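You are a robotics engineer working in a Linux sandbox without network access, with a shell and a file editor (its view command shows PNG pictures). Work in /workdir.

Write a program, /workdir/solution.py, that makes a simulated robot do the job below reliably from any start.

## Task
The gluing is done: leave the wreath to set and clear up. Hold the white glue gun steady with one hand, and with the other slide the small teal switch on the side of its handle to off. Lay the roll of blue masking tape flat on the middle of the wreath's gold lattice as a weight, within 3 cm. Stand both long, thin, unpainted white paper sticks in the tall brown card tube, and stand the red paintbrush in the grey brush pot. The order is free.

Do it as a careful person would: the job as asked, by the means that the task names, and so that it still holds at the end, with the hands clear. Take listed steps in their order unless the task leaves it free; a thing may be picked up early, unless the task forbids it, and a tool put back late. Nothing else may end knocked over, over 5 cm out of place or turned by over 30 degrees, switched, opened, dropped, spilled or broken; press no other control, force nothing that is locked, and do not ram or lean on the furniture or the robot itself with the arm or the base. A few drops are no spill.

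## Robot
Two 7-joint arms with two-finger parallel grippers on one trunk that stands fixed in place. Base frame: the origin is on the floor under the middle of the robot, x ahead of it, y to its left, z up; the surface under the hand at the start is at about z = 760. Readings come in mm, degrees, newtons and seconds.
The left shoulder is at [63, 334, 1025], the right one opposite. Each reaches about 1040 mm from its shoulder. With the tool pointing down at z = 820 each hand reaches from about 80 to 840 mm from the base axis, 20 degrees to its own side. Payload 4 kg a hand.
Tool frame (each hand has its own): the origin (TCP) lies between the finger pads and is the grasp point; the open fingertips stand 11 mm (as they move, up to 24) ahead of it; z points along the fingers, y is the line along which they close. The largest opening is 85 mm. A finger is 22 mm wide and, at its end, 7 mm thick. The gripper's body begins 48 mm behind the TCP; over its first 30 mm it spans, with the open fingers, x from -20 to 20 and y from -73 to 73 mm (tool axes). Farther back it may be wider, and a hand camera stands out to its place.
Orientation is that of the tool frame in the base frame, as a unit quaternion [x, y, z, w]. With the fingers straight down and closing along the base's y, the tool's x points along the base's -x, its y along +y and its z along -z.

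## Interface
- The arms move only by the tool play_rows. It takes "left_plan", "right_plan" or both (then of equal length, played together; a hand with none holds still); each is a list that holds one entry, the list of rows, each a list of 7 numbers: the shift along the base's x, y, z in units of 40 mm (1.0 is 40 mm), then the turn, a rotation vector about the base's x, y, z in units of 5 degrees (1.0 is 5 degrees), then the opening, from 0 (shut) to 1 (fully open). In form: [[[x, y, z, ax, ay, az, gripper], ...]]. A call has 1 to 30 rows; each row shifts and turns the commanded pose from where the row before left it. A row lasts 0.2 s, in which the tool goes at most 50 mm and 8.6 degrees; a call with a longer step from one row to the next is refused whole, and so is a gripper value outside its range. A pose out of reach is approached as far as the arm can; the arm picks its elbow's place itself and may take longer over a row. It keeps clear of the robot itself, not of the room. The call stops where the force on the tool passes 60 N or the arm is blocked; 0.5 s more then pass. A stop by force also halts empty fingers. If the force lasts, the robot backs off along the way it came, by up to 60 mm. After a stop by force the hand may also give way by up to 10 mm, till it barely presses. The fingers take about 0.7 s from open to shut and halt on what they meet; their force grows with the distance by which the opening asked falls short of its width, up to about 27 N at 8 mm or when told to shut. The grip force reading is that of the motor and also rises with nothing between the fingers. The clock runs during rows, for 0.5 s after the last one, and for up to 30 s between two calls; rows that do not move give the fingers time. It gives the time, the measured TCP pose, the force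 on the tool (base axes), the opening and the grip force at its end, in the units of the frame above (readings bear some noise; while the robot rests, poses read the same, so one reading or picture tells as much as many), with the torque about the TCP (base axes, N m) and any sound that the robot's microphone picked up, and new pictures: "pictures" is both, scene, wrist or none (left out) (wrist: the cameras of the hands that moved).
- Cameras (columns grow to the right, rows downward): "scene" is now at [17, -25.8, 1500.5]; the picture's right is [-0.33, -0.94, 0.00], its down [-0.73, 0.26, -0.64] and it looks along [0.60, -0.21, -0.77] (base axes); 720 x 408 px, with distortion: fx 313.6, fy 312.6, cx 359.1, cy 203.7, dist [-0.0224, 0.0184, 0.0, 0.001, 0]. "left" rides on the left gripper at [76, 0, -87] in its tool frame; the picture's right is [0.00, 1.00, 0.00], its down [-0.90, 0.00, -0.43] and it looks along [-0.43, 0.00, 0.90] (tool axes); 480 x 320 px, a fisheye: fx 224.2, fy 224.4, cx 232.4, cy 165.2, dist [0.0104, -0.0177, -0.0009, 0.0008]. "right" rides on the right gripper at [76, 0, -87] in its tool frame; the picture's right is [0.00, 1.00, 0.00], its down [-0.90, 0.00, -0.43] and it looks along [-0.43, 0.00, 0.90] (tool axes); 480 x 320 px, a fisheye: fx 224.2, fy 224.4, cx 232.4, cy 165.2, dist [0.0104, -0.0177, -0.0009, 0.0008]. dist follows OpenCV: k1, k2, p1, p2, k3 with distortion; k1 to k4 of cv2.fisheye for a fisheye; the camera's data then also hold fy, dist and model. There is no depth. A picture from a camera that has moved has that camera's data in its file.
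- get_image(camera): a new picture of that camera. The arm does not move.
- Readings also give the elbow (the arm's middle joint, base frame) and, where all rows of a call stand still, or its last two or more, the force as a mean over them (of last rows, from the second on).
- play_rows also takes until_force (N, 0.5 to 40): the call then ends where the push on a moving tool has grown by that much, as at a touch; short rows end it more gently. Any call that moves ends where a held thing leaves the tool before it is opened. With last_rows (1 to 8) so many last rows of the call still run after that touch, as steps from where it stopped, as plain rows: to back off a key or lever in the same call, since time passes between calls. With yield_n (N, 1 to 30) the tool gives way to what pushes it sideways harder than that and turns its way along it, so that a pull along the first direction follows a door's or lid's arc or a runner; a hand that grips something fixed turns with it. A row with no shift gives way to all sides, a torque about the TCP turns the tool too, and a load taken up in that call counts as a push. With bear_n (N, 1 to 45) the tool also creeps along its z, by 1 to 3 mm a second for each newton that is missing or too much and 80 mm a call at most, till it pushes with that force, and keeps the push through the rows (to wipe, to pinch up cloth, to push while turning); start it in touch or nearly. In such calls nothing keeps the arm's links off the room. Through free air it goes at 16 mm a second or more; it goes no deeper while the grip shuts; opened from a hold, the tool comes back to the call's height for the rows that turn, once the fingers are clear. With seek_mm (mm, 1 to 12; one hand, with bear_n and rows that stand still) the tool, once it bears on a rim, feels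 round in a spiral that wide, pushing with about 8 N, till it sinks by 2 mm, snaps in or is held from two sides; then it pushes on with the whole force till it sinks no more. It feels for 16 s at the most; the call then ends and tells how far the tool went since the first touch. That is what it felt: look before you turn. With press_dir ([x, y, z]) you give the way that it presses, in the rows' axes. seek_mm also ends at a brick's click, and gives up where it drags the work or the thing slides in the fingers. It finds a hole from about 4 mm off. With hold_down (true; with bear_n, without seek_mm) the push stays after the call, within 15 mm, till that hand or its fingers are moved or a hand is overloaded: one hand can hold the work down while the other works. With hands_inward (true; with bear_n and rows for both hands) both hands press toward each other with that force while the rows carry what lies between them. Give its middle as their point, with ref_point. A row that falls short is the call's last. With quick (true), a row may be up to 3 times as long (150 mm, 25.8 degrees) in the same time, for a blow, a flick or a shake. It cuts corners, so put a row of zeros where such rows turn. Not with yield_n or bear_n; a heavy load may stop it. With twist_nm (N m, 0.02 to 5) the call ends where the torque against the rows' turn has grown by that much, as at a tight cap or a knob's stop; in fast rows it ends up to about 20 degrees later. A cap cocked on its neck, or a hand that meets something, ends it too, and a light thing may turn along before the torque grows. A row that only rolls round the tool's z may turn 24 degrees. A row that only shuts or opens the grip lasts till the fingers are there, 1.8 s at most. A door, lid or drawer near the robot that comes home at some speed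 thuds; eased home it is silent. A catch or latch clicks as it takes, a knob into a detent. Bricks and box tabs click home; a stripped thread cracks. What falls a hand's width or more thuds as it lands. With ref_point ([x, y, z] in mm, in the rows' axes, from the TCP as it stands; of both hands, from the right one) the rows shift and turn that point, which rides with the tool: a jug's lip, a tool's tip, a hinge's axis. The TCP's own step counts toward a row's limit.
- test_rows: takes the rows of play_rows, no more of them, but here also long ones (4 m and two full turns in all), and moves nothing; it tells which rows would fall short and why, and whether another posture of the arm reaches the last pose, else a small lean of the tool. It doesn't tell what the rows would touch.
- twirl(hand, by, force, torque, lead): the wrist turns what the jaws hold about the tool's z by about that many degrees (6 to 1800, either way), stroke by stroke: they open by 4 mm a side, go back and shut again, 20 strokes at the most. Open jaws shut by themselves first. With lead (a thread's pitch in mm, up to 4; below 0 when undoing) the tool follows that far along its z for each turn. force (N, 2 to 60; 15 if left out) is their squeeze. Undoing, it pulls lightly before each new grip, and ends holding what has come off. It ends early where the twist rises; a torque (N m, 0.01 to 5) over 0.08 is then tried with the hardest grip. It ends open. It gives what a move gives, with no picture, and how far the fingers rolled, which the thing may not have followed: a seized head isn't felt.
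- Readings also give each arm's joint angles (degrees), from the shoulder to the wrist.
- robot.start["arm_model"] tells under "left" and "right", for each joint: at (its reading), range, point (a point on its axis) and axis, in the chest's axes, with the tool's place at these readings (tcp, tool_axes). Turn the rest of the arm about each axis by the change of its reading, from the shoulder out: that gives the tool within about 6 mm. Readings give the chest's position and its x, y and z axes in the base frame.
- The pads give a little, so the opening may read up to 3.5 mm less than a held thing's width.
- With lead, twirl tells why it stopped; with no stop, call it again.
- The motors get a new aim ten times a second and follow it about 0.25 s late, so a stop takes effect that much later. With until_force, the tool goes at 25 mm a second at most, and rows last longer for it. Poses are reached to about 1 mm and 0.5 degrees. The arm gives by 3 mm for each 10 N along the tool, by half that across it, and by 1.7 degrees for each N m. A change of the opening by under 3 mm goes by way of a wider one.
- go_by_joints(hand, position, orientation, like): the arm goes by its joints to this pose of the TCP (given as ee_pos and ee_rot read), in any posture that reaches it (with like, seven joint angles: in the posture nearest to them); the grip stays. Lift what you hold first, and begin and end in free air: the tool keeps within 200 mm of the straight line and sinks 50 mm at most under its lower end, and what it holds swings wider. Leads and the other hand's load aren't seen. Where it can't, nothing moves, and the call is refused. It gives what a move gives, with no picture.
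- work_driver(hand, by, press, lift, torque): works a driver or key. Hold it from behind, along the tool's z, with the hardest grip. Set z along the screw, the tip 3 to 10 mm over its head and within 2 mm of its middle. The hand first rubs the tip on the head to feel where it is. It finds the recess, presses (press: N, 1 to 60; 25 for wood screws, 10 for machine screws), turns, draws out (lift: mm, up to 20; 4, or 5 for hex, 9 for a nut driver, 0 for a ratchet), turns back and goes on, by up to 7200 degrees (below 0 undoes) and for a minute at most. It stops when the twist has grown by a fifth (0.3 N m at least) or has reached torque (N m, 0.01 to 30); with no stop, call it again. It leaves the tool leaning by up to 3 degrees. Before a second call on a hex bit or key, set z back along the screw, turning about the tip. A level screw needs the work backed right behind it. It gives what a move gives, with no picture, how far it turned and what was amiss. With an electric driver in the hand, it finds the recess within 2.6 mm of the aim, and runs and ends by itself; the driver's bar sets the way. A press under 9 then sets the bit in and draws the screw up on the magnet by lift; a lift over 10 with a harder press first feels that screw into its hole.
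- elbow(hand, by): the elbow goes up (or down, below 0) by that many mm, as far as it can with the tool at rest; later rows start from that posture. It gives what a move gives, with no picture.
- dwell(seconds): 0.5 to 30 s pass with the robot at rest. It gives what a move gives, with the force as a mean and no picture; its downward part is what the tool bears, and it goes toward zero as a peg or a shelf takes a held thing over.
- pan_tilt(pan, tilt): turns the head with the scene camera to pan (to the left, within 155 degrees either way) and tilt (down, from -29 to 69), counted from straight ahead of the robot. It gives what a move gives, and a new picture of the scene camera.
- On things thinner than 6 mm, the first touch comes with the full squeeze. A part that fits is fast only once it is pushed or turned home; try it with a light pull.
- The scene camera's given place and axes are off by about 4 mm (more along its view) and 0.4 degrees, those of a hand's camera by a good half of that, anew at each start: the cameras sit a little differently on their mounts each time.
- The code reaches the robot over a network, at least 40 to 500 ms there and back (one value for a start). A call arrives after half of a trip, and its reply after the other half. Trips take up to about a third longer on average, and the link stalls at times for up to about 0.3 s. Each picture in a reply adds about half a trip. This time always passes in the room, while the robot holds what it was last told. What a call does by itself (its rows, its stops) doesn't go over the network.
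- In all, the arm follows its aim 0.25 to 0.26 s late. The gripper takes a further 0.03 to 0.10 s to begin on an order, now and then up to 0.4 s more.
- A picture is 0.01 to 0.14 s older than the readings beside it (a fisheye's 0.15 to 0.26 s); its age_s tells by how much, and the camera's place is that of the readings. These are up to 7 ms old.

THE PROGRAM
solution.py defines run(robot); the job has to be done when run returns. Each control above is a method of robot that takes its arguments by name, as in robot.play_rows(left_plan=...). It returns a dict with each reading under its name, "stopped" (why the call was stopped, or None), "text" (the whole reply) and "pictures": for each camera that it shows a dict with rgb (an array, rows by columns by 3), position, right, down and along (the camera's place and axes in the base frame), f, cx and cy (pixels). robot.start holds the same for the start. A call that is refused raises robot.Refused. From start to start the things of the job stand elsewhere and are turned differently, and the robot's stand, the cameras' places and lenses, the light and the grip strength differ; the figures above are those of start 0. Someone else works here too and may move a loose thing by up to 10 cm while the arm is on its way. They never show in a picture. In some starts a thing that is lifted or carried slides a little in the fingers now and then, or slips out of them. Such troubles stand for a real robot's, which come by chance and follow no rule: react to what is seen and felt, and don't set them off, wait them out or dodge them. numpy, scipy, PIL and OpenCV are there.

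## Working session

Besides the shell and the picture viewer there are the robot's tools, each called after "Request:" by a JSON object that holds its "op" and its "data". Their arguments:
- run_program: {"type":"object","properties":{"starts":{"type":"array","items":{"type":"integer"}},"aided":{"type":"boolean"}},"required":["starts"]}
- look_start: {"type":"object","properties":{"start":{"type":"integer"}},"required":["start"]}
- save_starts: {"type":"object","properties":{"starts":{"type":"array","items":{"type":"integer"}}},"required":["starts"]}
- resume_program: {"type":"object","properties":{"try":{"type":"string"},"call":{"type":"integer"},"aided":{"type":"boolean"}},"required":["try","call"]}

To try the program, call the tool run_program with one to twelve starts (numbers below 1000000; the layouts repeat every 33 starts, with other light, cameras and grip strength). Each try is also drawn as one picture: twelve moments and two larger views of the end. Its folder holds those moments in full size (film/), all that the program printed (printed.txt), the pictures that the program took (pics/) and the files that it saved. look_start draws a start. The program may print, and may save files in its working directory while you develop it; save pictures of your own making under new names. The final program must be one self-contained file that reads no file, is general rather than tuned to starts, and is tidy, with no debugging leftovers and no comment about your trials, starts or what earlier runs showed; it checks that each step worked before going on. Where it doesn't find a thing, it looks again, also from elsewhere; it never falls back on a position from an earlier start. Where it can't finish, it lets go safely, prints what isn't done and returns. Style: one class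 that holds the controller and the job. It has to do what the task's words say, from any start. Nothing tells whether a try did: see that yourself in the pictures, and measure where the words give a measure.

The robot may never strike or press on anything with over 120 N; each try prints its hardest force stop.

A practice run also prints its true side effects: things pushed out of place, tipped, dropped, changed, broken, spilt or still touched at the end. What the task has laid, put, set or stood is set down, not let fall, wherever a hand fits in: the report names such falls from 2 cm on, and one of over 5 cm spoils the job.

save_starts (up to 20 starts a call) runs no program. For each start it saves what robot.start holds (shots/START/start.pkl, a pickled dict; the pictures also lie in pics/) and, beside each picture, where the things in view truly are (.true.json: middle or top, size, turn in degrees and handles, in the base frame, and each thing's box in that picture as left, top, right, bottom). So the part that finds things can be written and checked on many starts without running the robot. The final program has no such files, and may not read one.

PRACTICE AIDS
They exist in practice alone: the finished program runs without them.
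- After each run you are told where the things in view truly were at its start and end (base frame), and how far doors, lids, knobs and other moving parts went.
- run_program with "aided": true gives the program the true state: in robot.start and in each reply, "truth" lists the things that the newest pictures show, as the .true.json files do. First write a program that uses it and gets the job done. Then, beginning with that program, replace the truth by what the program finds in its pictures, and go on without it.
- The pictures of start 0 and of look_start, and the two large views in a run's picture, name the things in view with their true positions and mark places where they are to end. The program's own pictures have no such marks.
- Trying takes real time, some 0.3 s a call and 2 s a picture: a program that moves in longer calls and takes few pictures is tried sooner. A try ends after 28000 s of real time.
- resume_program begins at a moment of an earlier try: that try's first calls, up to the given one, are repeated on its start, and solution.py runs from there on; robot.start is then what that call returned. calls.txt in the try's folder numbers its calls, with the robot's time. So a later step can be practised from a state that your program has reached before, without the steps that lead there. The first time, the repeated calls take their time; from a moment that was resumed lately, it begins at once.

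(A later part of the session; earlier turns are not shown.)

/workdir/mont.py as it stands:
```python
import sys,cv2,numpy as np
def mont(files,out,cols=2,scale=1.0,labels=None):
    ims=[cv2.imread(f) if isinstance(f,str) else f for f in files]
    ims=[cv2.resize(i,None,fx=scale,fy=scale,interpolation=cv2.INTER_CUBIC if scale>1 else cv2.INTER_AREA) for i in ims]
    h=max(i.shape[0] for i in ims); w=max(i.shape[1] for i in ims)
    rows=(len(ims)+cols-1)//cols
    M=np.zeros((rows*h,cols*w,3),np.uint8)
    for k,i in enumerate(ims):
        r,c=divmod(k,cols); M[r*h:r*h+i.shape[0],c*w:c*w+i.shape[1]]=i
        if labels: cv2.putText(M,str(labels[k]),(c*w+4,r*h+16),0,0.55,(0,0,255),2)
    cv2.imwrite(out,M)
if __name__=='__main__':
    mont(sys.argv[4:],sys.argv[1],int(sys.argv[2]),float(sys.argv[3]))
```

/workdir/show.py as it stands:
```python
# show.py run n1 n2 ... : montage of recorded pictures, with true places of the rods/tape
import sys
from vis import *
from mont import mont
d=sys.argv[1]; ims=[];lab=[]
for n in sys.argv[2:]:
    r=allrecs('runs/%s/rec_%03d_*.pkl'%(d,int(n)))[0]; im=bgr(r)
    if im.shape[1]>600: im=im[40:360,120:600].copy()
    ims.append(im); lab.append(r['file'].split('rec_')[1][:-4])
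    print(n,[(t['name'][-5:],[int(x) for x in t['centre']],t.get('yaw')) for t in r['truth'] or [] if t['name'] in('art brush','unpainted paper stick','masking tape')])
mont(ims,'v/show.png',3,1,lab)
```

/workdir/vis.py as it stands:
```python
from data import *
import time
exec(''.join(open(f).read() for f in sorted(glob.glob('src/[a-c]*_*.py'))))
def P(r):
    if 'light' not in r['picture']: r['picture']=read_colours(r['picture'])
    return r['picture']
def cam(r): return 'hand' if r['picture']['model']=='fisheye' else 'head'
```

Request:
{"op": "run_program", "data": {"starts": [65,66,67,68,69,70,71,72,73,74,75,76], "aided": true}}

```text
start 65: the program ran to its end; ended at 506 s after 282 calls; force stops 0; side effects: none; picture: runs/014_start65/film.png
truly, at the start (base frame, mm): glue gun middle [578.0, 286.0, 779.0], turned -89.0 degrees; masking tape middle [805.0, -351.0, 772.0], turned 53.0 degrees; lattice top [784.0, 12.0, 788.0], turned -90.0 degrees; unpainted paper stick middle [360.0, -50.0, 763.0], turned -90.0 degrees; tall card tube middle [365.0, -557.0, 870.0], turned -139.0 degrees; unpainted paper stick middle [283.0, -136.0, 763.0], turned 101.0 degrees; art brush middle [500.0, -201.0, 765.0], turned -83.0 degrees; brush pot middle [337.0, 262.0, 809.0], turned 31.0 degrees
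truly, at the end (base frame, mm): glue gun middle [578.0, 286.0, 778.0], turned -89.0 degrees; glue gun switch middle [592.0, 342.0, 792.0], slid to -0.0 (shut 0.0, open 7.0); masking tape middle [791.0, 8.0, 801.0], turned 80.0 degrees; lattice top [784.0, 12.0, 788.0], turned -90.0 degrees; unpainted paper stick middle [393.0, -546.0, 966.0], turned -144.0 degrees; tall card tube middle [365.0, -557.0, 870.0], turned -139.0 degrees; unpainted paper stick middle [396.0, -551.0, 969.0], turned 43.0 degrees; art brush middle [312.0, 278.0, 857.0], turned 136.0 degrees; brush pot middle [337.0, 261.0, 809.0], turned 31.0 degrees
truly, parts that move: first fern leaf middle turns from -60 (shut) to 60 (open) degrees: 0 at the start, 0 to 0 on the way, 0 at the end; first fern leaf tip turns from -60 (shut) to 60 (open) degrees: -0 at the start, -0 to -0 on the way, -0 at the end; second fern leaf tip turns from -60 (shut) to 60 (open) degrees: -0 at the start, -0 to -0 on the way, -0 at the end; second fern leaf middle turns from -60 (shut) to 60 (open) degrees: -0 at the start, -0 to -0 on the way, -0 at the end; third fern leaf middle turns from -60 (shut) to 60 (open) degrees: 0 at the start, 0 to 0 on the way, 0 at the end; glue gun trigger turns from 0 (shut) to 20 (open) degrees: -0 at the start, -0 to -0 on the way, -0 at the end; fitted glue stick slides from 0 (shut) to 88 (open) mm: 22 at the start, 22 to 22 on the way, 22 at the end; glue gun switch slides from 0 (shut) to 7 (open) mm: 7 at the start, -0 to 7 on the way, -0 at the end
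weight_lattice: the tape isn't where it was
stand_rods: the stick is held at the wrong place
All done.

start 66: the program ran to its end; ended at 446 s after 242 calls; force stops 0; side effects: none; picture: runs/014_start66/film.png
truly, at the start (base frame, mm): glue gun middle [628.0, 236.0, 779.0], turned -89.0 degrees; masking tape middle [759.0, -330.0, 772.0], turned 86.0 degrees; lattice top [834.0, -38.0, 788.0], turned -90.0 degrees; unpainted paper stick middle [418.0, -127.0, 763.0], turned 78.0 degrees; tall card tube middle [508.0, -456.0, 870.0], turned -165.0 degrees; unpainted paper stick middle [480.0, -100.0, 763.0], turned -90.0 degrees; art brush middle [573.0, -265.0, 765.0], turned -54.0 degrees; brush pot middle [347.0, 162.0, 809.0], turned 179.0 degrees
truly, at the end (base frame, mm): glue gun middle [630.0, 238.0, 778.0], turned -87.0 degrees; masking tape middle [842.0, -44.0, 801.0], turned 146.0 degrees; lattice top [834.0, -38.0, 788.0], turned -90.0 degrees; unpainted paper stick middle [527.0, -432.0, 967.0], turned 22.0 degrees; tall card tube middle [508.0, -456.0, 870.0], turned -165.0 degrees; unpainted paper stick middle [530.0, -438.0, 964.0], turned 31.0 degrees; art brush middle [325.0, 182.0, 857.0], turned 130.0 degrees; brush pot middle [347.0, 162.0, 809.0], turned 179.0 degrees
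truly, parts that move: first fern leaf middle turns from -60 (shut) to 60 (open) degrees: 0 at the start, 0 to 0 on the way, 0 at the end; first fern leaf tip turns from -60 (shut) to 60 (open) degrees: -0 at the start, -0 to -0 on the way, -0 at the end; glue gun trigger turns from 0 (shut) to 20 (open) degrees: -0 at the start, -0 to -0 on the way, -0 at the end; glue gun switch slides from 0 (shut) to 7 (open) mm: 7 at the start, -0 to 7 on the way, -0 at the end; wire stand turns from 0 (shut) to 115 (open) degrees: 0 at the start, 0 to 0 on the way, 0 at the end; fitted glue stick slides from 0 (shut) to 88 (open) mm: 22 at the start, 22 to 22 on the way, 22 at the end; wire hanging loop turns from 0 (shut) to 120 (open) degrees: -0 at the start, -0 to -0 on the way, -0 at the end; second fern leaf middle turns from -60 (shut) to 60 (open) degrees: -0 at the start, -0 to -0 on the way, -0 at the end
weight_lattice: the tape isn't where it was
All done.

start 67: the program ran to its end; ended at 1083 s after 536 calls; force stops 0; side effects: brush tipped; brush was pushed out of place; brush is still touched; picture: runs/014_start67/film.png
truly, at the start (base frame, mm): glue gun middle [578.0, 336.0, 779.0], turned -89.0 degrees; masking tape middle [676.0, -259.0, 772.0], turned 175.0 degrees; lattice top [784.0, 62.0, 788.0], turned -90.0 degrees; unpainted paper stick middle [405.0, 137.0, 763.0], turned 104.0 degrees; tall card tube middle [368.0, -278.0, 870.0], turned 107.0 degrees; unpainted paper stick middle [263.0, 50.0, 763.0], turned 87.0 degrees; art brush middle [545.0, -177.0, 765.0], turned 87.0 degrees; brush pot middle [398.0, 404.0, 809.0], turned 115.0 degrees
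truly, at the end (base frame, mm): glue gun middle [580.0, 334.0, 778.0], turned -85.0 degrees; glue gun switch middle [590.0, 391.0, 792.0], slid to -0.0 (shut 0.0, open 7.0); masking tape middle [793.0, 52.0, 801.0], turned -111.0 degrees; lattice top [784.0, 62.0, 788.0], turned -90.0 degrees; unpainted paper stick middle [357.0, -306.0, 967.0], turned 73.0 degrees; tall card tube middle [368.0, -278.0, 870.0], turned 107.0 degrees; unpainted paper stick middle [259.0, 53.0, 763.0], turned 90.0 degrees; art brush middle [386.0, 431.0, 857.0], turned 115.0 degrees; brush pot middle [398.0, 404.0, 809.0], turned 115.0 degrees; art brush middle [377.0, -284.0, 1319.0], turned -127.0 degrees
truly, parts that move: first fern leaf middle turns from -60 (shut) to 60 (open) degrees: 0 at the start, 0 to 0 on the way, 0 at the end; second fern leaf middle turns from -60 (shut) to 60 (open) degrees: -0 at the start, -0 to -0 on the way, -0 at the end; first fern leaf tip turns from -60 (shut) to 60 (open) degrees: -0 at the start, -0 to -0 on the way, -0 at the end; third fern leaf middle turns from -60 (shut) to 60 (open) degrees: 0 at the start, 0 to 0 on the way, 0 at the end; second fern leaf tip turns from -60 (shut) to 60 (open) degrees: -0 at the start, -0 to -0 on the way, -0 at the end; third fern leaf tip turns from -60 (shut) to 60 (open) degrees: -0 at the start, -0 to -0 on the way, -0 at the end; glue gun switch slides from 0 (shut) to 7 (open) mm: 7 at the start, -0 to 7 on the way, -0 at the end; glue gun trigger turns from 0 (shut) to 20 (open) degrees: -0 at the start, -0 to -0 on the way, -0 at the end
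weight_lattice: no pot is to be seen
stand_rods: the fingers missed the brush
stand_rods: the brush is held at the wrong place
stand_rods: the brush is held at the wrong place
stand_rods: no pot is to be seen
stand_rods: the stick isn't where it was
stand_rods: no pot is to be seen
stand_rods: the stick is held at the wrong place
stand_rods: no pot is to be seen
stand_rods: the stick doesn't reach the tube's bottom
stand_rods: the left arm has no posture for its next step
stand_rods: the left arm has no posture for its next step
stand_rods: the left arm has no posture for its next step
stand_rods: the left arm has no posture for its next step
stand_rods: the left arm has no posture for its next step
weight_lattice: the left arm has no posture for its next step
weight_lattice: the left arm has no posture for its next step
weight_lattice: the left arm has no posture for its next step
weight_lattice: the left arm has no posture for its next step
weight_lattice: the left arm has no posture for its next step
weight_lattice: the left arm has no posture for its next step
weight_lattice: the left arm has no posture for its next step
weight_lattice: the left arm has no posture for its next step
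weight_lattice: the left arm has no posture for its next step
weight_lattice: the left arm has no posture for its next step
rest: the left arm has no posture for its next step
rest: the left arm has no posture for its next step
rest: the left arm has no posture for its next step
rest: the left arm has no posture for its next step
rest: the left arm has no posture for its next step
rest: the left arm has no posture for its next step
rest: the left arm has no posture for its next step
rest: the left arm has no posture for its next step
rest: the left arm has no posture for its next step
rest: the left arm has no posture for its next step
Not done: stand both sticks in the tube; lay the tape on the lattice; take the hands away

start 68: the program ran to its end; ended at 404 s after 208 calls; force stops 0; side effects: none; picture: runs/014_start68/film.png
truly, at the start (base frame, mm): glue gun middle [678.0, 336.0, 779.0], turned -89.0 degrees; masking tape middle [880.0, -294.0, 772.0], turned 166.0 degrees; lattice top [884.0, 62.0, 788.0], turned -90.0 degrees; unpainted paper stick middle [459.0, -60.0, 763.0], turned -76.0 degrees; tall card tube middle [479.0, -391.0, 870.0], turned 61.0 degrees; unpainted paper stick middle [530.0, 0.0, 763.0], turned -90.0 degrees; art brush middle [593.0, 87.0, 765.0], turned -89.0 degrees; brush pot middle [442.0, 505.0, 809.0], turned 169.0 degrees
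truly, at the end (base frame, mm): glue gun middle [678.0, 335.0, 778.0], turned -88.0 degrees; masking tape middle [887.0, 59.0, 801.0], turned -152.0 degrees; lattice top [884.0, 62.0, 788.0], turned -90.0 degrees; unpainted paper stick middle [480.0, -421.0, 966.0], turned -75.0 degrees; tall card tube middle [479.0, -391.0, 870.0], turned 61.0 degrees; unpainted paper stick middle [474.0, -422.0, 967.0], turned -71.0 degrees; art brush middle [452.0, 476.0, 857.0], turned -64.0 degrees; brush pot middle [442.0, 505.0, 809.0], turned 169.0 degrees
truly, parts that move: glue gun trigger turns from 0 (shut) to 20 (open) degrees: -0 at the start, -0 to -0 on the way, -0 at the end; glue gun switch slides from 0 (shut) to 7 (open) mm: 7 at the start, -0 to 7 on the way, -0 at the end; wire stand turns from 0 (shut) to 115 (open) degrees: 0 at the start, 0 to 0 on the way, 0 at the end; fitted glue stick slides from 0 (shut) to 88 (open) mm: 22 at the start, 22 to 22 on the way, 22 at the end; wire hanging loop turns from 0 (shut) to 120 (open) degrees: -0 at the start, -0 to -0 on the way, -0 at the end; first fern leaf tip turns from -60 (shut) to 60 (open) degrees: -0 at the start, -0 to -0 on the way, -0 at the end; second fern leaf tip turns from -60 (shut) to 60 (open) degrees: -0 at the start, -0 to -0 on the way, -0 at the end; first fern leaf middle turns from -60 (shut) to 60 (open) degrees: 0 at the start, 0 to 0 on the way, 0 at the end
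All done.

start 69: the program ran to its end; ended at 851 s after 496 calls; force stops 0; side effects: none; picture: runs/014_start69/film.png
truly, at the start (base frame, mm): glue gun middle [628.0, 236.0, 779.0], turned -89.0 degrees; masking tape middle [875.0, -367.0, 772.0], turned 160.0 degrees; lattice top [834.0, -38.0, 788.0], turned -90.0 degrees; unpainted paper stick middle [391.0, -176.0, 763.0], turned 110.0 degrees; tall card tube middle [562.0, -290.0, 870.0], turned 114.0 degrees; unpainted paper stick middle [480.0, -100.0, 763.0], turned -90.0 degrees; art brush middle [543.0, -107.0, 765.0], turned 101.0 degrees; brush pot middle [365.0, 355.0, 809.0], turned -50.0 degrees
truly, at the end (base frame, mm): glue gun middle [629.0, 233.0, 779.0], turned -87.0 degrees; masking tape middle [841.0, -37.0, 801.0], turned 173.0 degrees; lattice top [834.0, -38.0, 788.0], turned -90.0 degrees; unpainted paper stick middle [562.0, -257.0, 970.0], turned -113.0 degrees; tall card tube middle [562.0, -290.0, 870.0], turned 114.0 degrees; unpainted paper stick middle [568.0, -260.0, 969.0], turned -105.0 degrees; art brush middle [346.0, 378.0, 856.0], turned 132.0 degrees; brush pot middle [365.0, 355.0, 809.0], turned -50.0 degrees
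truly, parts that move: first fern leaf middle turns from -60 (shut) to 60 (open) degrees: 0 at the start, 0 to 0 on the way, 0 at the end; first fern leaf tip turns from -60 (shut) to 60 (open) degrees: -0 at the start, -0 to -0 on the way, -0 at the end; second fern leaf tip turns from -60 (shut) to 60 (open) degrees: -0 at the start, -0 to -0 on the way, -0 at the end; second fern leaf middle turns from -60 (shut) to 60 (open) degrees: -0 at the start, -0 to -0 on the way, -0 at the end; fourth tuft of red petals turns from -35 (shut) to 65 (open) degrees: 0 at the start, 0 to 0 on the way, 0 at the end; fifth tuft of red petals turns from -35 (shut) to 65 (open) degrees: 0 at the start, 0 to 0 on the way, 0 at the end; glue gun trigger turns from 0 (shut) to 20 (open) degrees: -0 at the start, -0 to -0 on the way, -0 at the end; third fern leaf middle turns from -60 (shut) to 60 (open) degrees: 0 at the start, 0 to 0 on the way, 0 at the end
switch_off: no pot is to be seen
switch_off: no pot is to be seen
switch_off: no pot is to be seen
weight_lattice: no pot is to be seen
stand_rods: no pot is to be seen
stand_rods: the right hand was stopped: stopped in row 6 (right hand): the held thing left the tool; the commanded pose is now the measured one
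stand_rods: no pot is to be seen
stand_rods: the fingers missed the stick
weight_lattice: no pot is to be seen
All done.

start 70: the program ran to its end; ended at 512 s after 228 calls; force stops 0; side effects: none; picture: runs/014_start70/film.png
truly, at the start (base frame, mm): glue gun middle [578.0, 286.0, 779.0], turned -89.0 degrees; masking tape middle [766.0, -358.0, 772.0], turned 79.0 degrees; lattice top [784.0, 12.0, 788.0], turned -90.0 degrees; unpainted paper stick middle [291.0, -175.0, 763.0], turned 96.0 degrees; tall card tube middle [389.0, -520.0, 870.0], turned 62.0 degrees; unpainted paper stick middle [397.0, 86.0, 763.0], turned 87.0 degrees; art brush middle [537.0, -37.0, 765.0], turned 122.0 degrees; brush pot middle [307.0, 275.0, 809.0], turned 69.0 degrees
truly, at the end (base frame, mm): glue gun middle [579.0, 287.0, 778.0], turned -87.0 degrees; glue gun switch middle [591.0, 343.0, 792.0], slid to -0.0 (shut 0.0, open 7.0); masking tape middle [797.0, 8.0, 801.0], turned 114.0 degrees; lattice top [785.0, 12.0, 788.0], turned -90.0 degrees; unpainted paper stick middle [417.0, -504.0, 970.0], turned 60.0 degrees; tall card tube middle [389.0, -520.0, 870.0], turned 62.0 degrees; unpainted paper stick middle [412.0, -500.0, 968.0], turned 46.0 degrees; art brush middle [288.0, 298.0, 857.0], turned 133.0 degrees; brush pot middle [307.0, 275.0, 809.0], turned 69.0 degrees
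truly, parts that move: first fern leaf middle turns from -60 (shut) to 60 (open) degrees: 0 at the start, 0 to 0 on the way, 0 at the end; first fern leaf tip turns from -60 (shut) to 60 (open) degrees: -0 at the start, -0 to -0 on the way, -0 at the end; second fern leaf tip turns from -60 (shut) to 60 (open) degrees: -0 at the start, -0 to -0 on the way, -0 at the end; second fern leaf middle turns from -60 (shut) to 60 (open) degrees: -0 at the start, -0 to -0 on the way, -0 at the end; third fern leaf middle turns from -60 (shut) to 60 (open) degrees: 0 at the start, 0 to 0 on the way, 0 at the end; glue gun trigger turns from 0 (shut) to 20 (open) degrees: -0 at the start, -0 to -0 on the way, -0 at the end; glue gun switch slides from 0 (shut) to 7 (open) mm: 7 at the start, -0 to 7 on the way, -0 at the end; fitted glue stick slides from 0 (shut) to 88 (open) mm: 22 at the start, 22 to 22 on the way, 22 at the end
stand_rods: the fingers missed the brush
All done.

start 71: the program ran to its end; ended at 397 s after 212 calls; force stops 0; side effects: none; picture: runs/014_start71/film.png
truly, at the start (base frame, mm): glue gun middle [628.0, 286.0, 779.0], turned -89.0 degrees; masking tape middle [608.0, -291.0, 772.0], turned 83.0 degrees; lattice top [834.0, 12.0, 788.0], turned -90.0 degrees; unpainted paper stick middle [356.0, 0.0, 763.0], turned 94.0 degrees; tall card tube middle [411.0, -360.0, 870.0], turned -39.0 degrees; unpainted paper stick middle [480.0, -50.0, 763.0], turned -90.0 degrees; art brush middle [569.0, 16.0, 765.0], turned 124.0 degrees; brush pot middle [334.0, 392.0, 809.0], turned -154.0 degrees
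truly, at the end (base frame, mm): glue gun middle [629.0, 283.0, 779.0], turned -87.0 degrees; masking tape middle [838.0, 7.0, 801.0], turned 124.0 degrees; lattice top [834.0, 12.0, 788.0], turned -90.0 degrees; unpainted paper stick middle [407.0, -389.0, 966.0], turned 75.0 degrees; tall card tube middle [411.0, -360.0, 870.0], turned -39.0 degrees; unpainted paper stick middle [412.0, -392.0, 969.0], turned -113.0 degrees; art brush middle [321.0, 418.0, 856.0], turned 116.0 degrees; brush pot middle [334.0, 392.0, 809.0], turned -154.0 degrees
truly, parts that move: first fern leaf tip turns from -60 (shut) to 60 (open) degrees: -0 at the start, -0 to -0 on the way, -0 at the end; first fern leaf middle turns from -60 (shut) to 60 (open) degrees: 0 at the start, 0 to 0 on the way, 0 at the end; second fern leaf tip turns from -60 (shut) to 60 (open) degrees: -0 at the start, -0 to -0 on the way, -0 at the end; second fern leaf middle turns from -60 (shut) to 60 (open) degrees: -0 at the start, -0 to -0 on the way, -0 at the end; fitted glue stick slides from 0 (shut) to 88 (open) mm: 22 at the start, 22 to 22 on the way, 22 at the end; glue gun trigger turns from 0 (shut) to 20 (open) degrees: -0 at the start, -0 to -0 on the way, -0 at the end; glue gun switch slides from 0 (shut) to 7 (open) mm: 7 at the start, -0 to 7 on the way, -0 at the end; wire stand turns from 0 (shut) to 115 (open) degrees: 0 at the start, 0 to 0 on the way, 0 at the end
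All done.

start 72: the program ran to its end; ended at 458 s after 245 calls; force stops 0; side effects: none; picture: runs/014_start72/film.png
truly, at the start (base frame, mm): glue gun middle [628.0, 236.0, 779.0], turned -89.0 degrees; masking tape middle [605.0, -338.0, 772.0], turned 68.0 degrees; lattice top [834.0, -38.0, 788.0], turned -90.0 degrees; unpainted paper stick middle [425.0, -111.0, 763.0], turned 96.0 degrees; tall card tube middle [448.0, -396.0, 870.0], turned -27.0 degrees; unpainted paper stick middle [484.0, 83.0, 763.0], turned -96.0 degrees; art brush middle [583.0, -110.0, 765.0], turned -80.0 degrees; brush pot middle [338.0, 40.0, 809.0], turned -105.0 degrees
truly, at the end (base frame, mm): glue gun middle [629.0, 233.0, 779.0], turned -87.0 degrees; masking tape middle [837.0, -45.0, 801.0], turned 104.0 degrees; lattice top [834.0, -38.0, 788.0], turned -90.0 degrees; unpainted paper stick middle [464.0, -370.0, 968.0], turned -145.0 degrees; tall card tube middle [448.0, -396.0, 870.0], turned -27.0 degrees; unpainted paper stick middle [468.0, -373.0, 966.0], turned -143.0 degrees; art brush middle [323.0, 65.0, 857.0], turned 129.0 degrees; brush pot middle [338.0, 40.0, 809.0], turned -105.0 degrees
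truly, parts that move: first fern leaf middle turns from -60 (shut) to 60 (open) degrees: 0 at the start, 0 to 0 on the way, 0 at the end; first fern leaf tip turns from -60 (shut) to 60 (open) degrees: -0 at the start, -0 to -0 on the way, -0 at the end; second fern leaf tip turns from -60 (shut) to 60 (open) degrees: -0 at the start, -0 to -0 on the way, -0 at the end; second fern leaf middle turns from -60 (shut) to 60 (open) degrees: -0 at the start, -0 to -0 on the way, -0 at the end; fitted glue stick slides from 0 (shut) to 88 (open) mm: 22 at the start, 22 to 22 on the way, 22 at the end; glue gun trigger turns from 0 (shut) to 20 (open) degrees: -0 at the start, -0 to -0 on the way, -0 at the end; wire stand turns from 0 (shut) to 115 (open) degrees: 0 at the start, 0 to 0 on the way, 0 at the end; glue gun switch slides from 0 (shut) to 7 (open) mm: 7 at the start, -0 to 7 on the way, -0 at the end
All done.

start 73: the program ran to its end; ended at 489 s after 245 calls; force stops 0; side effects: none; picture: runs/014_start73/film.png
truly, at the start (base frame, mm): glue gun middle [628.0, 286.0, 779.0], turned -89.0 degrees; masking tape middle [667.0, -288.0, 772.0], turned -127.0 degrees; lattice top [834.0, 12.0, 788.0], turned -90.0 degrees; unpainted paper stick middle [338.0, -70.0, 763.0], turned 81.0 degrees; tall card tube middle [353.0, -457.0, 870.0], turned -135.0 degrees; unpainted paper stick middle [480.0, -50.0, 763.0], turned -90.0 degrees; art brush middle [585.0, 11.0, 765.0], turned -120.0 degrees; brush pot middle [408.0, 336.0, 809.0], turned -127.0 degrees
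truly, at the end (base frame, mm): glue gun middle [629.0, 284.0, 778.0], turned -88.0 degrees; masking tape middle [840.0, 3.0, 801.0], turned -103.0 degrees; lattice top [834.0, 12.0, 788.0], turned -90.0 degrees; unpainted paper stick middle [378.0, -439.0, 968.0], turned -111.0 degrees; tall card tube middle [353.0, -457.0, 870.0], turned -135.0 degrees; unpainted paper stick middle [373.0, -434.0, 966.0], turned -121.0 degrees; art brush middle [407.0, 306.0, 857.0], turned -93.0 degrees; brush pot middle [408.0, 336.0, 809.0], turned -127.0 degrees
truly, parts that move: first fern leaf tip turns from -60 (shut) to 60 (open) degrees: -0 at the start, -0 to -0 on the way, -0 at the end; first fern leaf middle turns from -60 (shut) to 60 (open) degrees: 0 at the start, 0 to 0 on the way, 0 at the end; second fern leaf tip turns from -60 (shut) to 60 (open) degrees: -0 at the start, -0 to -0 on the way, -0 at the end; glue gun trigger turns from 0 (shut) to 20 (open) degrees: -0 at the start, -0 to -0 on the way, -0 at the end; glue gun switch slides from 0 (shut) to 7 (open) mm: 7 at the start, -0 to 7 on the way, -0 at the end; fitted glue stick slides from 0 (shut) to 88 (open) mm: 22 at the start, 22 to 22 on the way, 22 at the end; wire stand turns from 0 (shut) to 115 (open) degrees: 0 at the start, 0 to 0 on the way, 0 at the end; wire hanging loop turns from 0 (shut) to 120 (open) degrees: -0 at the start, -0 to -0 on the way, -0 at the end
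stand_rods: the stick is held at the wrong place
All done.

start 74: the program ran to its end; ended at 470 s after 238 calls; force stops 0; side effects: none; picture: runs/014_start74/film.png
truly, at the start (base frame, mm): glue gun middle [628.0, 336.0, 779.0], turned -89.0 degrees; masking tape middle [893.0, -272.0, 772.0], turned 63.0 degrees; lattice top [834.0, 62.0, 788.0], turned -90.0 degrees; unpainted paper stick middle [345.0, -51.0, 763.0], turned -76.0 degrees; tall card tube middle [383.0, -452.0, 870.0], turned 119.0 degrees; unpainted paper stick middle [505.0, -33.0, 763.0], turned 96.0 degrees; art brush middle [581.0, 18.0, 765.0], turned 75.0 degrees; brush pot middle [439.0, 479.0, 809.0], turned 153.0 degrees
truly, at the end (base frame, mm): glue gun middle [629.0, 333.0, 779.0], turned -87.0 degrees; masking tape middle [841.0, 65.0, 801.0], turned 84.0 degrees; lattice top [834.0, 62.0, 788.0], turned -90.0 degrees; unpainted paper stick middle [395.0, -422.0, 970.0], turned 49.0 degrees; tall card tube middle [383.0, -452.0, 870.0], turned 119.0 degrees; unpainted paper stick middle [400.0, -427.0, 968.0], turned 60.0 degrees; art brush middle [434.0, 508.0, 857.0], turned 101.0 degrees; brush pot middle [439.0, 479.0, 809.0], turned 153.0 degrees
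truly, parts that move: first fern leaf middle turns from -60 (shut) to 60 (open) degrees: 0 at the start, 0 to 0 on the way, 0 at the end; first fern leaf tip turns from -60 (shut) to 60 (open) degrees: -0 at the start, -0 to -0 on the way, -0 at the end; third fern leaf middle turns from -60 (shut) to 60 (open) degrees: 0 at the start, 0 to 0 on the way, 0 at the end; second fern leaf tip turns from -60 (shut) to 60 (open) degrees: -0 at the start, -0 to -0 on the way, -0 at the end; glue gun trigger turns from 0 (shut) to 20 (open) degrees: -0 at the start, -0 to -0 on the way, -0 at the end; glue gun switch slides from 0 (shut) to 7 (open) mm: 7 at the start, -0 to 7 on the way, -0 at the end; fitted glue stick slides from 0 (shut) to 88 (open) mm: 22 at the start, 22 to 22 on the way, 22 at the end; wire stand turns from 0 (shut) to 115 (open) degrees: 0 at the start, 0 to 0 on the way, 0 at the end
weight_lattice: the tape isn't where it was
All done.

start 75: the program ran to its end; ended at 453 s after 226 calls; force stops 0; side effects: none; picture: runs/014_start75/film.png
truly, at the start (base frame, mm): glue gun middle [578.0, 236.0, 779.0], turned -89.0 degrees; masking tape middle [691.0, -335.0, 772.0], turned 154.0 degrees; lattice top [784.0, -38.0, 788.0], turned -90.0 degrees; unpainted paper stick middle [314.0, -264.0, 763.0], turned -97.0 degrees; tall card tube middle [470.0, -509.0, 870.0], turned -102.0 degrees; unpainted paper stick middle [429.0, -84.0, 763.0], turned 98.0 degrees; art brush middle [512.0, -174.0, 765.0], turned -107.0 degrees; brush pot middle [377.0, 281.0, 809.0], turned -55.0 degrees
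truly, at the end (base frame, mm): glue gun middle [579.0, 231.0, 779.0], turned -86.0 degrees; masking tape middle [786.0, -42.0, 801.0], turned -163.0 degrees; lattice top [784.0, -38.0, 788.0], turned -90.0 degrees; unpainted paper stick middle [484.0, -481.0, 969.0], turned -147.0 degrees; tall card tube middle [470.0, -509.0, 870.0], turned -102.0 degrees; unpainted paper stick middle [489.0, -484.0, 967.0], turned 44.0 degrees; art brush middle [364.0, 255.0, 856.0], turned -114.0 degrees; brush pot middle [377.0, 281.0, 809.0], turned -55.0 degrees
truly, parts that move: first fern leaf middle turns from -60 (shut) to 60 (open) degrees: 0 at the start, 0 to 0 on the way, 0 at the end; first fern leaf tip turns from -60 (shut) to 60 (open) degrees: -0 at the start, -0 to -0 on the way, -0 at the end; second fern leaf tip turns from -60 (shut) to 60 (open) degrees: -0 at the start, -0 to -0 on the way, -0 at the end; second fern leaf middle turns from -60 (shut) to 60 (open) degrees: -0 at the start, -0 to -0 on the way, -0 at the end; glue gun trigger turns from 0 (shut) to 20 (open) degrees: -0 at the start, -0 to -0 on the way, -0 at the end; glue gun switch slides from 0 (shut) to 7 (open) mm: 7 at the start, -0 to 7 on the way, -0 at the end; fitted glue stick slides from 0 (shut) to 88 (open) mm: 22 at the start, 22 to 22 on the way, 22 at the end; wire stand turns from 0 (shut) to 115 (open) degrees: 0 at the start, 0 to 0 on the way, 0 at the end
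weight_lattice: the tape isn't where it was
All done.

start 76: the program ran to its end; ended at 499 s after 248 calls; force stops 0; side effects: none; picture: runs/014_start76/film.png
truly, at the start (base frame, mm): glue gun middle [578.0, 336.0, 779.0], turned -89.0 degrees; masking tape middle [681.0, -245.0, 772.0], turned -31.0 degrees; lattice top [784.0, 62.0, 788.0], turned -90.0 degrees; unpainted paper stick middle [390.0, 52.0, 763.0], turned -95.0 degrees; tall card tube middle [536.0, -180.0, 870.0], turned 73.0 degrees; unpainted paper stick middle [430.0, 0.0, 763.0], turned -90.0 degrees; art brush middle [534.0, -9.0, 765.0], turned 51.0 degrees; brush pot middle [353.0, 501.0, 809.0], turned -176.0 degrees
truly, at the end (base frame, mm): glue gun middle [580.0, 336.0, 778.0], turned -86.0 degrees; masking tape middle [796.0, 59.0, 801.0], turned -61.0 degrees; lattice top [784.0, 62.0, 788.0], turned -90.0 degrees; unpainted paper stick middle [538.0, -210.0, 966.0], turned -89.0 degrees; tall card tube middle [536.0, -180.0, 870.0], turned 73.0 degrees; unpainted paper stick middle [545.0, -210.0, 968.0], turned 75.0 degrees; art brush middle [336.0, 525.0, 857.0], turned 125.0 degrees; brush pot middle [353.0, 501.0, 809.0], turned -176.0 degrees
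truly, parts that move: first fern leaf middle turns from -60 (shut) to 60 (open) degrees: 0 at the start, 0 to 0 on the way, 0 at the end; second fern leaf middle turns from -60 (shut) to 60 (open) degrees: -0 at the start, -0 to -0 on the way, -0 at the end; first fern leaf tip turns from -60 (shut) to 60 (open) degrees: -0 at the start, -0 to -0 on the way, -0 at the end; third fern leaf middle turns from -60 (shut) to 60 (open) degrees: 0 at the start, 0 to 0 on the way, 0 at the end; second fern leaf tip turns from -60 (shut) to 60 (open) degrees: -0 at the start, -0 to -0 on the way, -0 at the end; third fern leaf tip turns from -60 (shut) to 60 (open) degrees: -0 at the start, -0 to -0 on the way, -0 at the end; glue gun trigger turns from 0 (shut) to 20 (open) degrees: -0 at the start, -0 to -0 on the way, -0 at the end; fitted glue stick slides from 0 (shut) to 88 (open) mm: 22 at the start, 22 to 22 on the way, 22 at the end
weight_lattice: no pot is to be seen
All done.
```

```bash
cd /workdir && for s in 67 69 76; do echo == $s; grep -h "holder pot" runs/014_start$s/log.txt | awk '{printf "%s:%s:%s:%s ", $2,substr($3,1,2),($6=="None"?"-":$6),$NF}'; echo; done; echo; grep -n "?\|PRINT\|STOP" runs/014_start67/log.txt | grep -v "find_table\|find_holder\|no posture" | sed -n '14,90p' | cut -c1-150
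```

```text
== 67
1:he:-:0.63 2:he:-:0.44 3:he:[400,405,760]:0.69 12:he:-:0.61 13:he:-:0.46 14:he:[401,405,760]:0.70 19:he:-:0.60 20:he:-:0.44 21:he:-:0.65 22:ha:-:0.48 23:ha:-:0.62 24:ha:-:0.52 25:ha:-:0.46 26:he:-:0.62 27:he:-:0.43 28:he:[401,405,760]:0.68 30:he:-:0.62 31:he:-:0.45 32:he:[400,406,760]:0.68 35:he:-:0.63 36:he:-:0.45 37:he:[400,406,760]:0.67 42:he:-:0.63 43:he:-:0.41 44:he:[400,405,760]:0.68 49:he:-:0.63 50:he:-:0.48 51:he:-:0.66 52:ha:-:0.49 53:ha:-:0.62 54:ha:-:0.51 55:ha:-:0.45 56:he:-:0.62 57:he:-:0.48 58:he:[400,404,760]:0.68 62:he:[400,406,760]:0.69 63:he:[400,405,760]:0.69 64:he:-:0.62 65:he:-:0.48 66:he:[401,405,760]:0.69 68:ha:[397,413,760]:0.76 69:he:-:0.62 70:he:-:0.46 71:he:[401,404,760]:0.67 79:he:-:0.59 80:he:-:0.47 81:he:[401,404,760]:0.67 86:he:-:0.61 87:he:-:0.46 88:he:-:0.66 89:ha:-:0.56 90:ha:-:0.63 91:ha:-:0.47 92:ha:-:0.49 93:he:-:0.62 94:he:-:0.47 95:he:[401,405,760]:0.67 101:he:-:0.62 102:he:-:0.47 103:he:-:0.65 104:ha:-:0.54 105:ha:-:0.65 106:ha:-:0.43 107:ha:-:0.49 108:he:-:0.61 109:he:-:0.48 110:he:[401,406,760]:0.67 
== 69
1:he:-:0.57 2:he:-:0.56 3:he:-:0.59 4:ha:-:0.46 5:ha:-:0.46 6:ha:-:0.47 7:ha:-:0.56 8:he:-:0.59 9:he:-:0.49 10:he:-:0.59 11:ha:-:0.45 12:ha:-:0.50 13:ha:-:0.48 14:ha:-:0.54 15:he:-:0.57 16:he:-:0.47 17:he:-:0.63 18:ha:-:0.45 19:ha:-:0.48 20:ha:-:0.49 21:ha:-:0.57 22:he:-:0.63 23:he:-:0.53 24:he:[361,363,760]:0.68 33:he:-:0.63 34:he:-:0.47 35:he:-:0.59 36:ha:-:0.49 37:ha:-:0.47 38:ha:-:0.44 39:ha:-:0.42 40:he:[365,365,760]:0.67 44:he:[365,365,760]:0.66 45:he:-:0.65 46:he:-:0.47 47:he:-:0.57 48:ha:-:0.49 49:ha:-:0.48 50:ha:-:0.43 51:ha:-:0.45 52:he:[365,365,760]:0.67 54:he:[365,365,760]:0.67 57:he:-:0.65 58:he:-:0.63 59:he:-:0.63 60:he:-:0.48 61:he:-:0.61 62:ha:-:0.46 63:ha:-:0.47 64:ha:-:0.45 65:ha:-:0.43 66:he:[365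,365,760]:0.67 67:ha:[362,353,760]:0.75 68:he:[365,364,760]:0.67 70:he:[365,365,760]:0.68 75:he:-:0.62 76:he:-:0.53 77:he:-:0.62 78:ha:[287,-38,760]:0.68 85:he:-:0.59 86:he:-:0.44 87:he:-:0.61 88:ha:[282,-36,760]:0.69 91:he:-:0.63 92:he:-:0.54 93:he:-:0.60 94:ha:-:0.47 95:ha:-:0.48 96:ha:-:0.46 97:ha:-:0.54 98:he:[365,365,760]:0.66 
== 76
1:he:[349,513,760]:0.69 9:he:[349,513,760]:0.69 16:he:-:0.65 17:he:-:0.47 18:he:-:0.66 19:ha:-:0.53 20:ha:-:0.63 21:ha:-:0.58 22:ha:-:0.45 23:he:[349,514,760]:0.68 24:he:[349,513,760]:0.68 27:he:[351,507,760]:0.73 28:he:[351,507,760]:0.76 29:he:-:0.66 30:he:-:0.45 31:he:[350,508,760]:0.70 33:ha:[350,511,760]:0.72 34:he:[349,513,760]:0.70 39:he:[349,514,760]:0.67 45:he:[349,513,760]:0.71 47:he:[349,513,760]:0.69 

97:PRINT weight_lattice: no pot is to be seen
103:  ? 29 head find_wreath  [782,54,788] q 0.88
104:  ? 29 head find_tape  [795,47,788] q 0.76
110:  ? 33 head find_rods brush [[538,-298],[550,-74]] q 1.08
114:  ? 34 hand follow_rod brush [[543,-293],[551,-68]] q 1.41
120:PRINT stand_rods: the fingers missed the brush
130:  ? 38 head find_rods brush [[583,-324],[663,-114]] q 1.08
134:  ? 39 hand follow_rod brush [[592,-324],[661,-110]] q 1.43
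141:  ? 40 hand held_top  101.0 q
143:  ? 41 hand held_top  100.0 q
144:PRINT stand_rods: the brush is held at the wrong place
156:  ? 45 head find_rods brush [[584,-324],[664,-114]] q 1.16
160:  ? 46 hand follow_rod brush [[590,-323],[663,-110]] q 1.43
167:  ? 47 hand held_top  98.0 q
169:  ? 48 hand held_top  99.0 q
170:PRINT stand_rods: the brush is held at the wrong place
205:PRINT stand_rods: no pot is to be seen
211:  ? 59 head find_rods brush [[584,-324],[664,-114]] q 1.16
215:  ? 60 hand follow_rod brush [[591,-322],[665,-109]] q 1.40
222:  ? 61 hand held_top  83.0 q
228:  ? 62 head held_swing brush -1.2 q 0.99
231:  ? 63 head held_swing brush -0.8 q 0.97
246:  ? 67 head find_rods brush None q
251:  ? 68 hand find_standing brush 118.0 q 0.76 0.96 19.00
259:  ? 72 head find_rods stick [[457,-63],[352,331]] & [[260,-218],[260,190]] q 0.67 0.63
264:  ? 73 hand follow_rod stick [[358,335],[457,-61]] q 0.66
271:  ? 74 hand held_top  82.0 q
277:  ? 75 head held_swing stick 2.5 q 0.60
282:  ? 76 head held_swing stick -0.4 q 0.58
287:  ? 77 head held_swing stick 0.5 q 0.63
290:  ? 78 head held_swing stick -0.1 q 0.74
305:  ? 82 head find_rods stick [[260,-233],[260,175]] q 0.62
312:  ? 83 hand find_standing stick 247.5 q 0.71 0.67 16.00
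319:  ? 84 hand follow_rod stick None q 0.35
320:  ? 85 hand follow_rod stick None q 0.35
321:PRINT stand_rods: the stick isn't where it was
355:PRINT stand_rods: no pot is to be seen
361:  ? 96 head find_rods stick [[260,-218],[260,190]] q 0.67
367:  ? 97 hand follow_rod stick [[262,258],[255,-150]] q 0.40
370:  ? 98 hand follow_rod stick [[257,277],[257,-131]] q 0.56
380:  ? 99 hand held_top  105.0 q
382:  ? 100 hand held_top  105.0 q
383:PRINT stand_rods: the stick is held at the wrong place
421:PRINT stand_rods: no pot is to be seen
427:  ? 111 head find_rods stick None q
433:  ? 112 hand find_standing stick 249.0 q 0.71 0.57 15.00
437:  ? 113 head find_rods stick None q
438:  ? 114 head find_rods stick None q
439:  ? 115 head find_rods stick None q
444:  ? 116 hand find_rods stick [[948,560],[540,569]] q 0.61
449:  ? 117 hand follow_rod stick [[944,578],[536,580]] q 0.54
456:  ? 118 hand held_top  82.0 q
463:  ? 119 head held_swing stick None q 0.48
466:  ? 120 head held_swing stick None q 0.42
472:PRINT stand_rods: the stick doesn't reach the tube's bottom
523:PRINT Not done: stand both sticks in the tube; lay the tape on the lattice; take the hands away
```

```bash
cd /workdir && for s in 65 66 74 75; do echo == $s; grep -h -B9 "tape isn't" runs/014_start$s/log.txt | cut -c1-120; done
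```

```text
== 65
  ? 9 head find_tape  [805,-353,760] q 0.57
#49 t=87.8 play r [420.2, -620.2, 1270.3] F[-0.6, 0.4, 0.6] w54.8 g0.2 
#50 t=90.0 go_b r [655.0, -557.1, 1102.8] F[-0.8, 0.4, 0.2] w54.8 g0.2  dq=1.4 dp=0.5 J[-8, 29, 20, 62, -5, 67, -3]
#51 t=92.1 go_b r [790.9, -395.9, 886.2] F[0.3, -1.5, -0.9] w54.8 g0.1  dq=0.9 dp=0.3 J[1, 49, 10, 66, -6, 41, -4]
  ? 10 hand follow_tape  [804,-349,760] q 0.85
#54 t=94.4 play r [790.3, -392.6, 886.3] F[-0.2, -0.4, 0.6] w54.8 g0.0 
#55 t=98.2 play r [789.2, -393.7, 805.9] F[0.2, 0.5, 0.2] w54.8 g0.0 {'until_force': 3}
#56 t=99.7 play r [789.6, -392.3, 791.5] F[0.2, 0.3, 0.1] w54.8 g0.1 {'until_force': 2.0}
  ? 11 hand follow_tape  [874,-318,760] q 1.00
PRINT weight_lattice: the tape isn't where it was
== 66
#70 t=117.7 play r [420.6, -620.0, 1270.2] F[0.1, -0.4, -0.2] w55.4 g0.1 
#71 t=120.5 go_b r [653.5, -513.6, 1100.0] F[0.6, 0.2, 0.0] w55.4 g0.1  dq=1.5 dp=0.9 J[0, 31, 23, 60, -2, 72, -26]
#72 t=122.4 go_b r [766.1, -293.4, 886.2] F[0.0, 0.4, -0.1] w55.4 g0.1  dq=1.5 dp=0.6 J[22, 52, 26, 62, -2, 51, -48]
  ? 14 hand follow_tape  [763,-333,760] q 0.83
#75 t=125.8 play r [787.4, -295.1, 885.7] F[-1.4, 0.6, -0.2] w55.4 g0.0 
#76 t=129.6 play r [786.5, -294.6, 807.2] F[-0.1, -0.3, -0.5] w55.4 g0.2 {'until_force': 3}
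#77 t=131.2 play r [788.3, -294.8, 792.5] F[0.1, -1.0, 0.2] w55.4 g0.1 {'until_force': 2.0}
  ? 15 hand follow_tape  None q 0.23
  ? 16 hand follow_tape  None q 0.23
PRINT weight_lattice: the tape isn't where it was
== 74
  ? 9 head find_tape  [903,-269,760] q 0.60
#49 t=95.1 play r [420.0, -619.8, 1270.0] F[-0.2, -0.1, -0.6] w55.2 g0.1 
#50 t=97.5 go_b r [713.2, -533.8, 1115.7] F[0.0, 0.6, 0.2] w55.2 g0.1  dq=1.3 dp=0.1 J[-2, 35, 25, 53, -8, 68, -10]
#51 t=100.4 go_b r [885.5, -311.6, 886.1] F[0.8, 0.4, -0.3] w55.2 g0.2  dq=2.8 dp=0.8 J[13, 61, 22, 47, -10, 43, -17]
  ? 10 hand follow_tape  [893,-271,760] q 0.79
#54 t=104.1 play r [874.8, -311.4, 886.1] F[0.9, -0.2, 0.2] w55.2 g0.1 
#55 t=108.9 play r [874.8, -311.2, 804.5] F[1.1, 0.5, 0.5] w55.2 g0.1 {'until_force': 3}
#56 t=110.7 play r [876.2, -313.2, 791.6] F[-0.4, 0.1, -1.3] w55.2 g0.0 {'until_force': 2.0}
  ? 11 hand follow_tape  [932,-231,760] q 0.89
PRINT weight_lattice: the tape isn't where it was
== 75
  ? 9 head find_tape  [686,-335,760] q 0.74
#49 t=99.9 play r [420.3, -619.7, 1269.8] F[-0.8, -0.4, 0.2] w54.9 g0.0 
#50 t=102.4 go_b r [631.3, -502.3, 1088.7] F[0.2, 0.0, -0.7] w54.9 g0.1  dq=2.6 dp=0.6 J[4, 28, 26, 68, -2, 68, -26]
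#51 t=104.7 go_b r [710.5, -296.3, 886.0] F[0.1, 0.4, 0.0] w54.9 g0.0  dq=0.3 dp=0.8 J[28, 46, 30, 77, -3, 44, -48]
  ? 10 hand follow_tape  [691,-332,760] q 0.78
#54 t=107.9 play r [716.1, -294.7, 885.9] F[-0.2, 0.3, 0.0] w54.9 g0.0 
#55 t=111.8 play r [716.0, -295.0, 806.2] F[-1.1, 0.5, 0.6] w54.9 g0.0 {'until_force': 3}
#56 t=113.7 play r [716.3, -294.8, 791.6] F[0.2, 0.6, 0.0] w54.9 g0.0 {'until_force': 2.0}
  ? 11 hand follow_tape  [764,-373,760] q 0.87
PRINT weight_lattice: the tape isn't where it was
```

```bash
cd /workdir && python3 show.py 014_start67 1 3 40 84 97 116 >/dev/null; cp v/show.png v/a.png; python3 show.py 014_start69 1 3 6 >/dev/null; cp v/show.png v/b.png; python3 show.py 014_start65 10 11; cp v/show.png v/c.png;  python3 show.py 014_start66 14 15; python3 - <<'E'
import cv2,numpy as np
a,b,c,d=[cv2.imread('/workdir/v/%s.png'%n) for n in ('a','b','c','show')]
cv2.imwrite('/workdir/v/show.png',np.vstack([a,b,np.hstack([c[:,480:960],d[:,:960]])]))
E
cd /workdir; python3 show.py 014_start74 10 11 2>&1 | cut -c1-60 >/tmp/x; cat /tmp/x; python3 - <<'E'
import cv2,numpy as np
a,b,c=[cv2.imread('/workdir/v/%s.png'%n) for n in ('a','b','c')]
cv2.imwrite('/workdir/v/all.png',np.vstack([a,b]))
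E
```

```text
10 [(' tape', [805, -351, 772], 53.0), ('stick', [360, -50, 763], -90.0), ('stick', [283, -136, 763], 101.0), ('brush', [500, -201, 765], -83.0)]
11 [(' tape', [875, -320, 772], 54.0), ('stick', [360, -50, 763], -90.0), ('stick', [283, -136, 763], 101.0), ('brush', [500, -201, 765], -83.0)]
14 [(' tape', [759, -330, 772], 86.0), ('stick', [418, -127, 763], 78.0), ('stick', [480, -100, 763], -90.0), ('brush', [573, -265, 765], -54.0)]
15 [(' tape', [699, -306, 772], 82.0), ('stick', [418, -127, 763], 78.0), ('stick', [480, -100, 763], -90.0), ('brush', [573, -265, 765], -54.0)]
10 [(' tape', [893, -272, 772], 63.0), ('stick', [345, -51, 
11 [(' tape', [933, -232, 772], 65.0), ('stick', [345, -51, 
```

View /workdir/v/all.png

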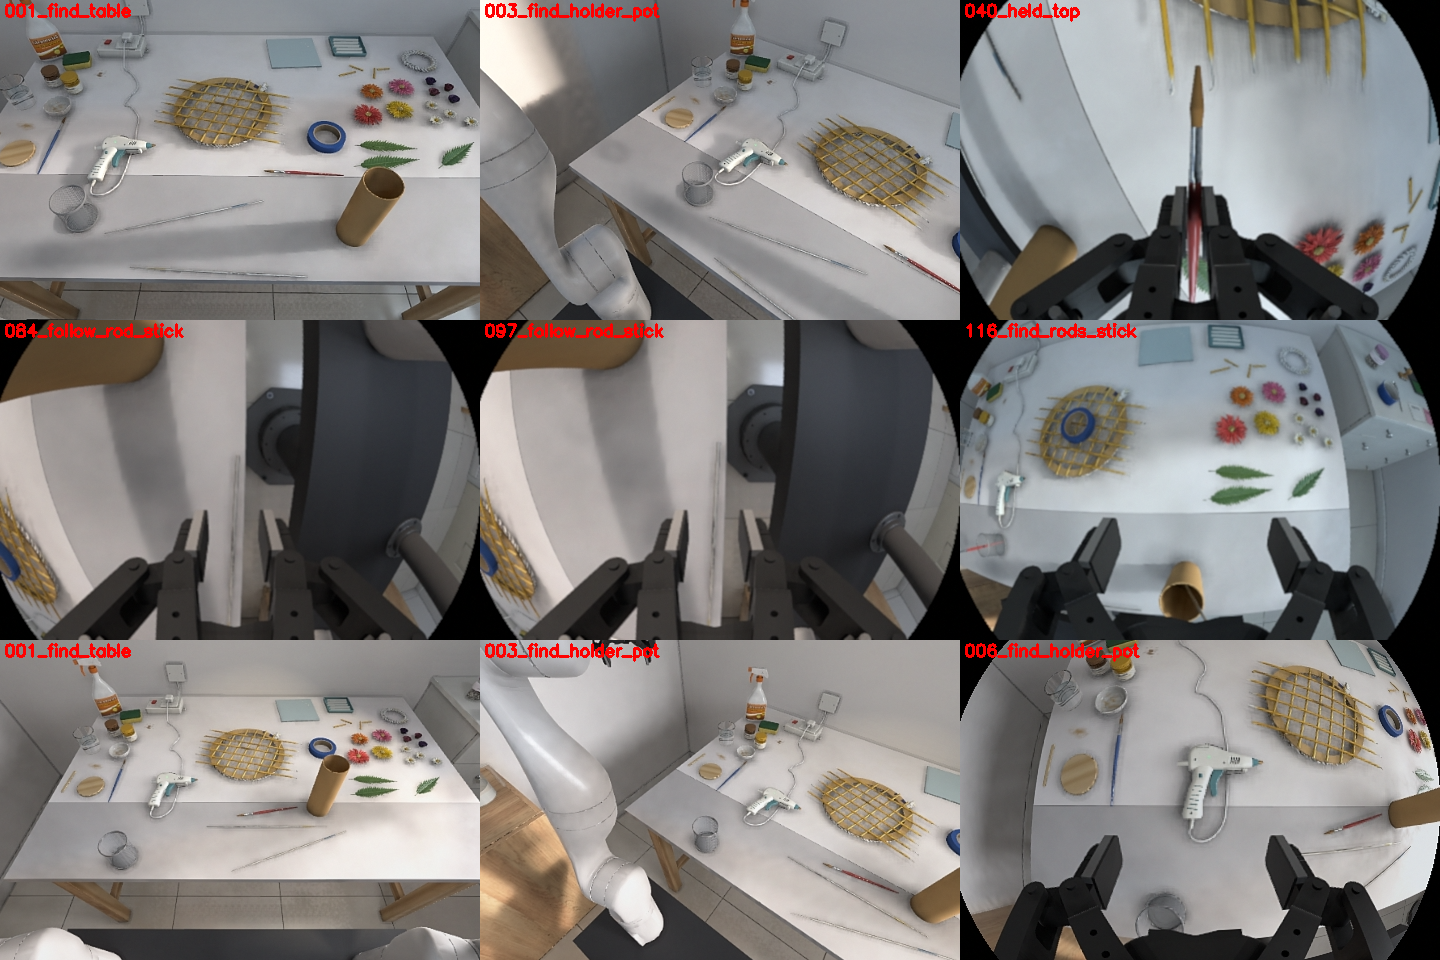

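Request:
{"op": "save_starts", "data": {"starts": [200,201,202,203,204,205,206,207,208,209,210,211,212,213,214,215,216,217,218,219]}}

```text
shots/200: start.pkl, pics/000_scene.true.json, pics/000_right.true.json, pics/000_left.true.json
shots/201: start.pkl, pics/000_scene.true.json, pics/000_right.true.json, pics/000_left.true.json
shots/202: start.pkl, pics/000_scene.true.json, pics/000_right.true.json, pics/000_left.true.json
shots/203: start.pkl, pics/000_scene.true.json, pics/000_right.true.json, pics/000_left.true.json
shots/204: start.pkl, pics/000_scene.true.json, pics/000_right.true.json, pics/000_left.true.json
shots/205: start.pkl, pics/000_scene.true.json, pics/000_right.true.json, pics/000_left.true.json
shots/206: start.pkl, pics/000_scene.true.json, pics/000_right.true.json, pics/000_left.true.json
shots/207: start.pkl, pics/000_scene.true.json, pics/000_right.true.json, pics/000_left.true.json
shots/208: start.pkl, pics/000_scene.true.json, pics/000_right.true.json, pics/000_left.true.json
shots/209: start.pkl, pics/000_scene.true.json, pics/000_right.true.json, pics/000_left.true.json
shots/210: start.pkl, pics/000_scene.true.json, pics/000_right.true.json, pics/000_left.true.json
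shots/211: start.pkl, pics/000_scene.true.json, pics/000_right.true.json, pics/000_left.true.json
shots/212: start.pkl, pics/000_scene.true.json, pics/000_right.true.json, pics/000_left.true.json
shots/213: start.pkl, pics/000_scene.true.json, pics/000_right.true.json, pics/000_left.true.json
shots/214: start.pkl, pics/000_scene.true.json, pics/000_right.true.json, pics/000_left.true.json
shots/215: start.pkl, pics/000_scene.true.json, pics/000_right.true.json, pics/000_left.true.json
shots/216: start.pkl, pics/000_scene.true.json, pics/000_right.true.json, pics/000_left.true.json
shots/217: start.pkl, pics/000_scene.true.json, pics/000_right.true.json, pics/000_left.true.json
shots/218: start.pkl, pics/000_scene.true.json, pics/000_right.true.json, pics/000_left.true.json
shots/219: start.pkl, pics/000_scene.true.json, pics/000_right.true.json, pics/000_left.true.json
```

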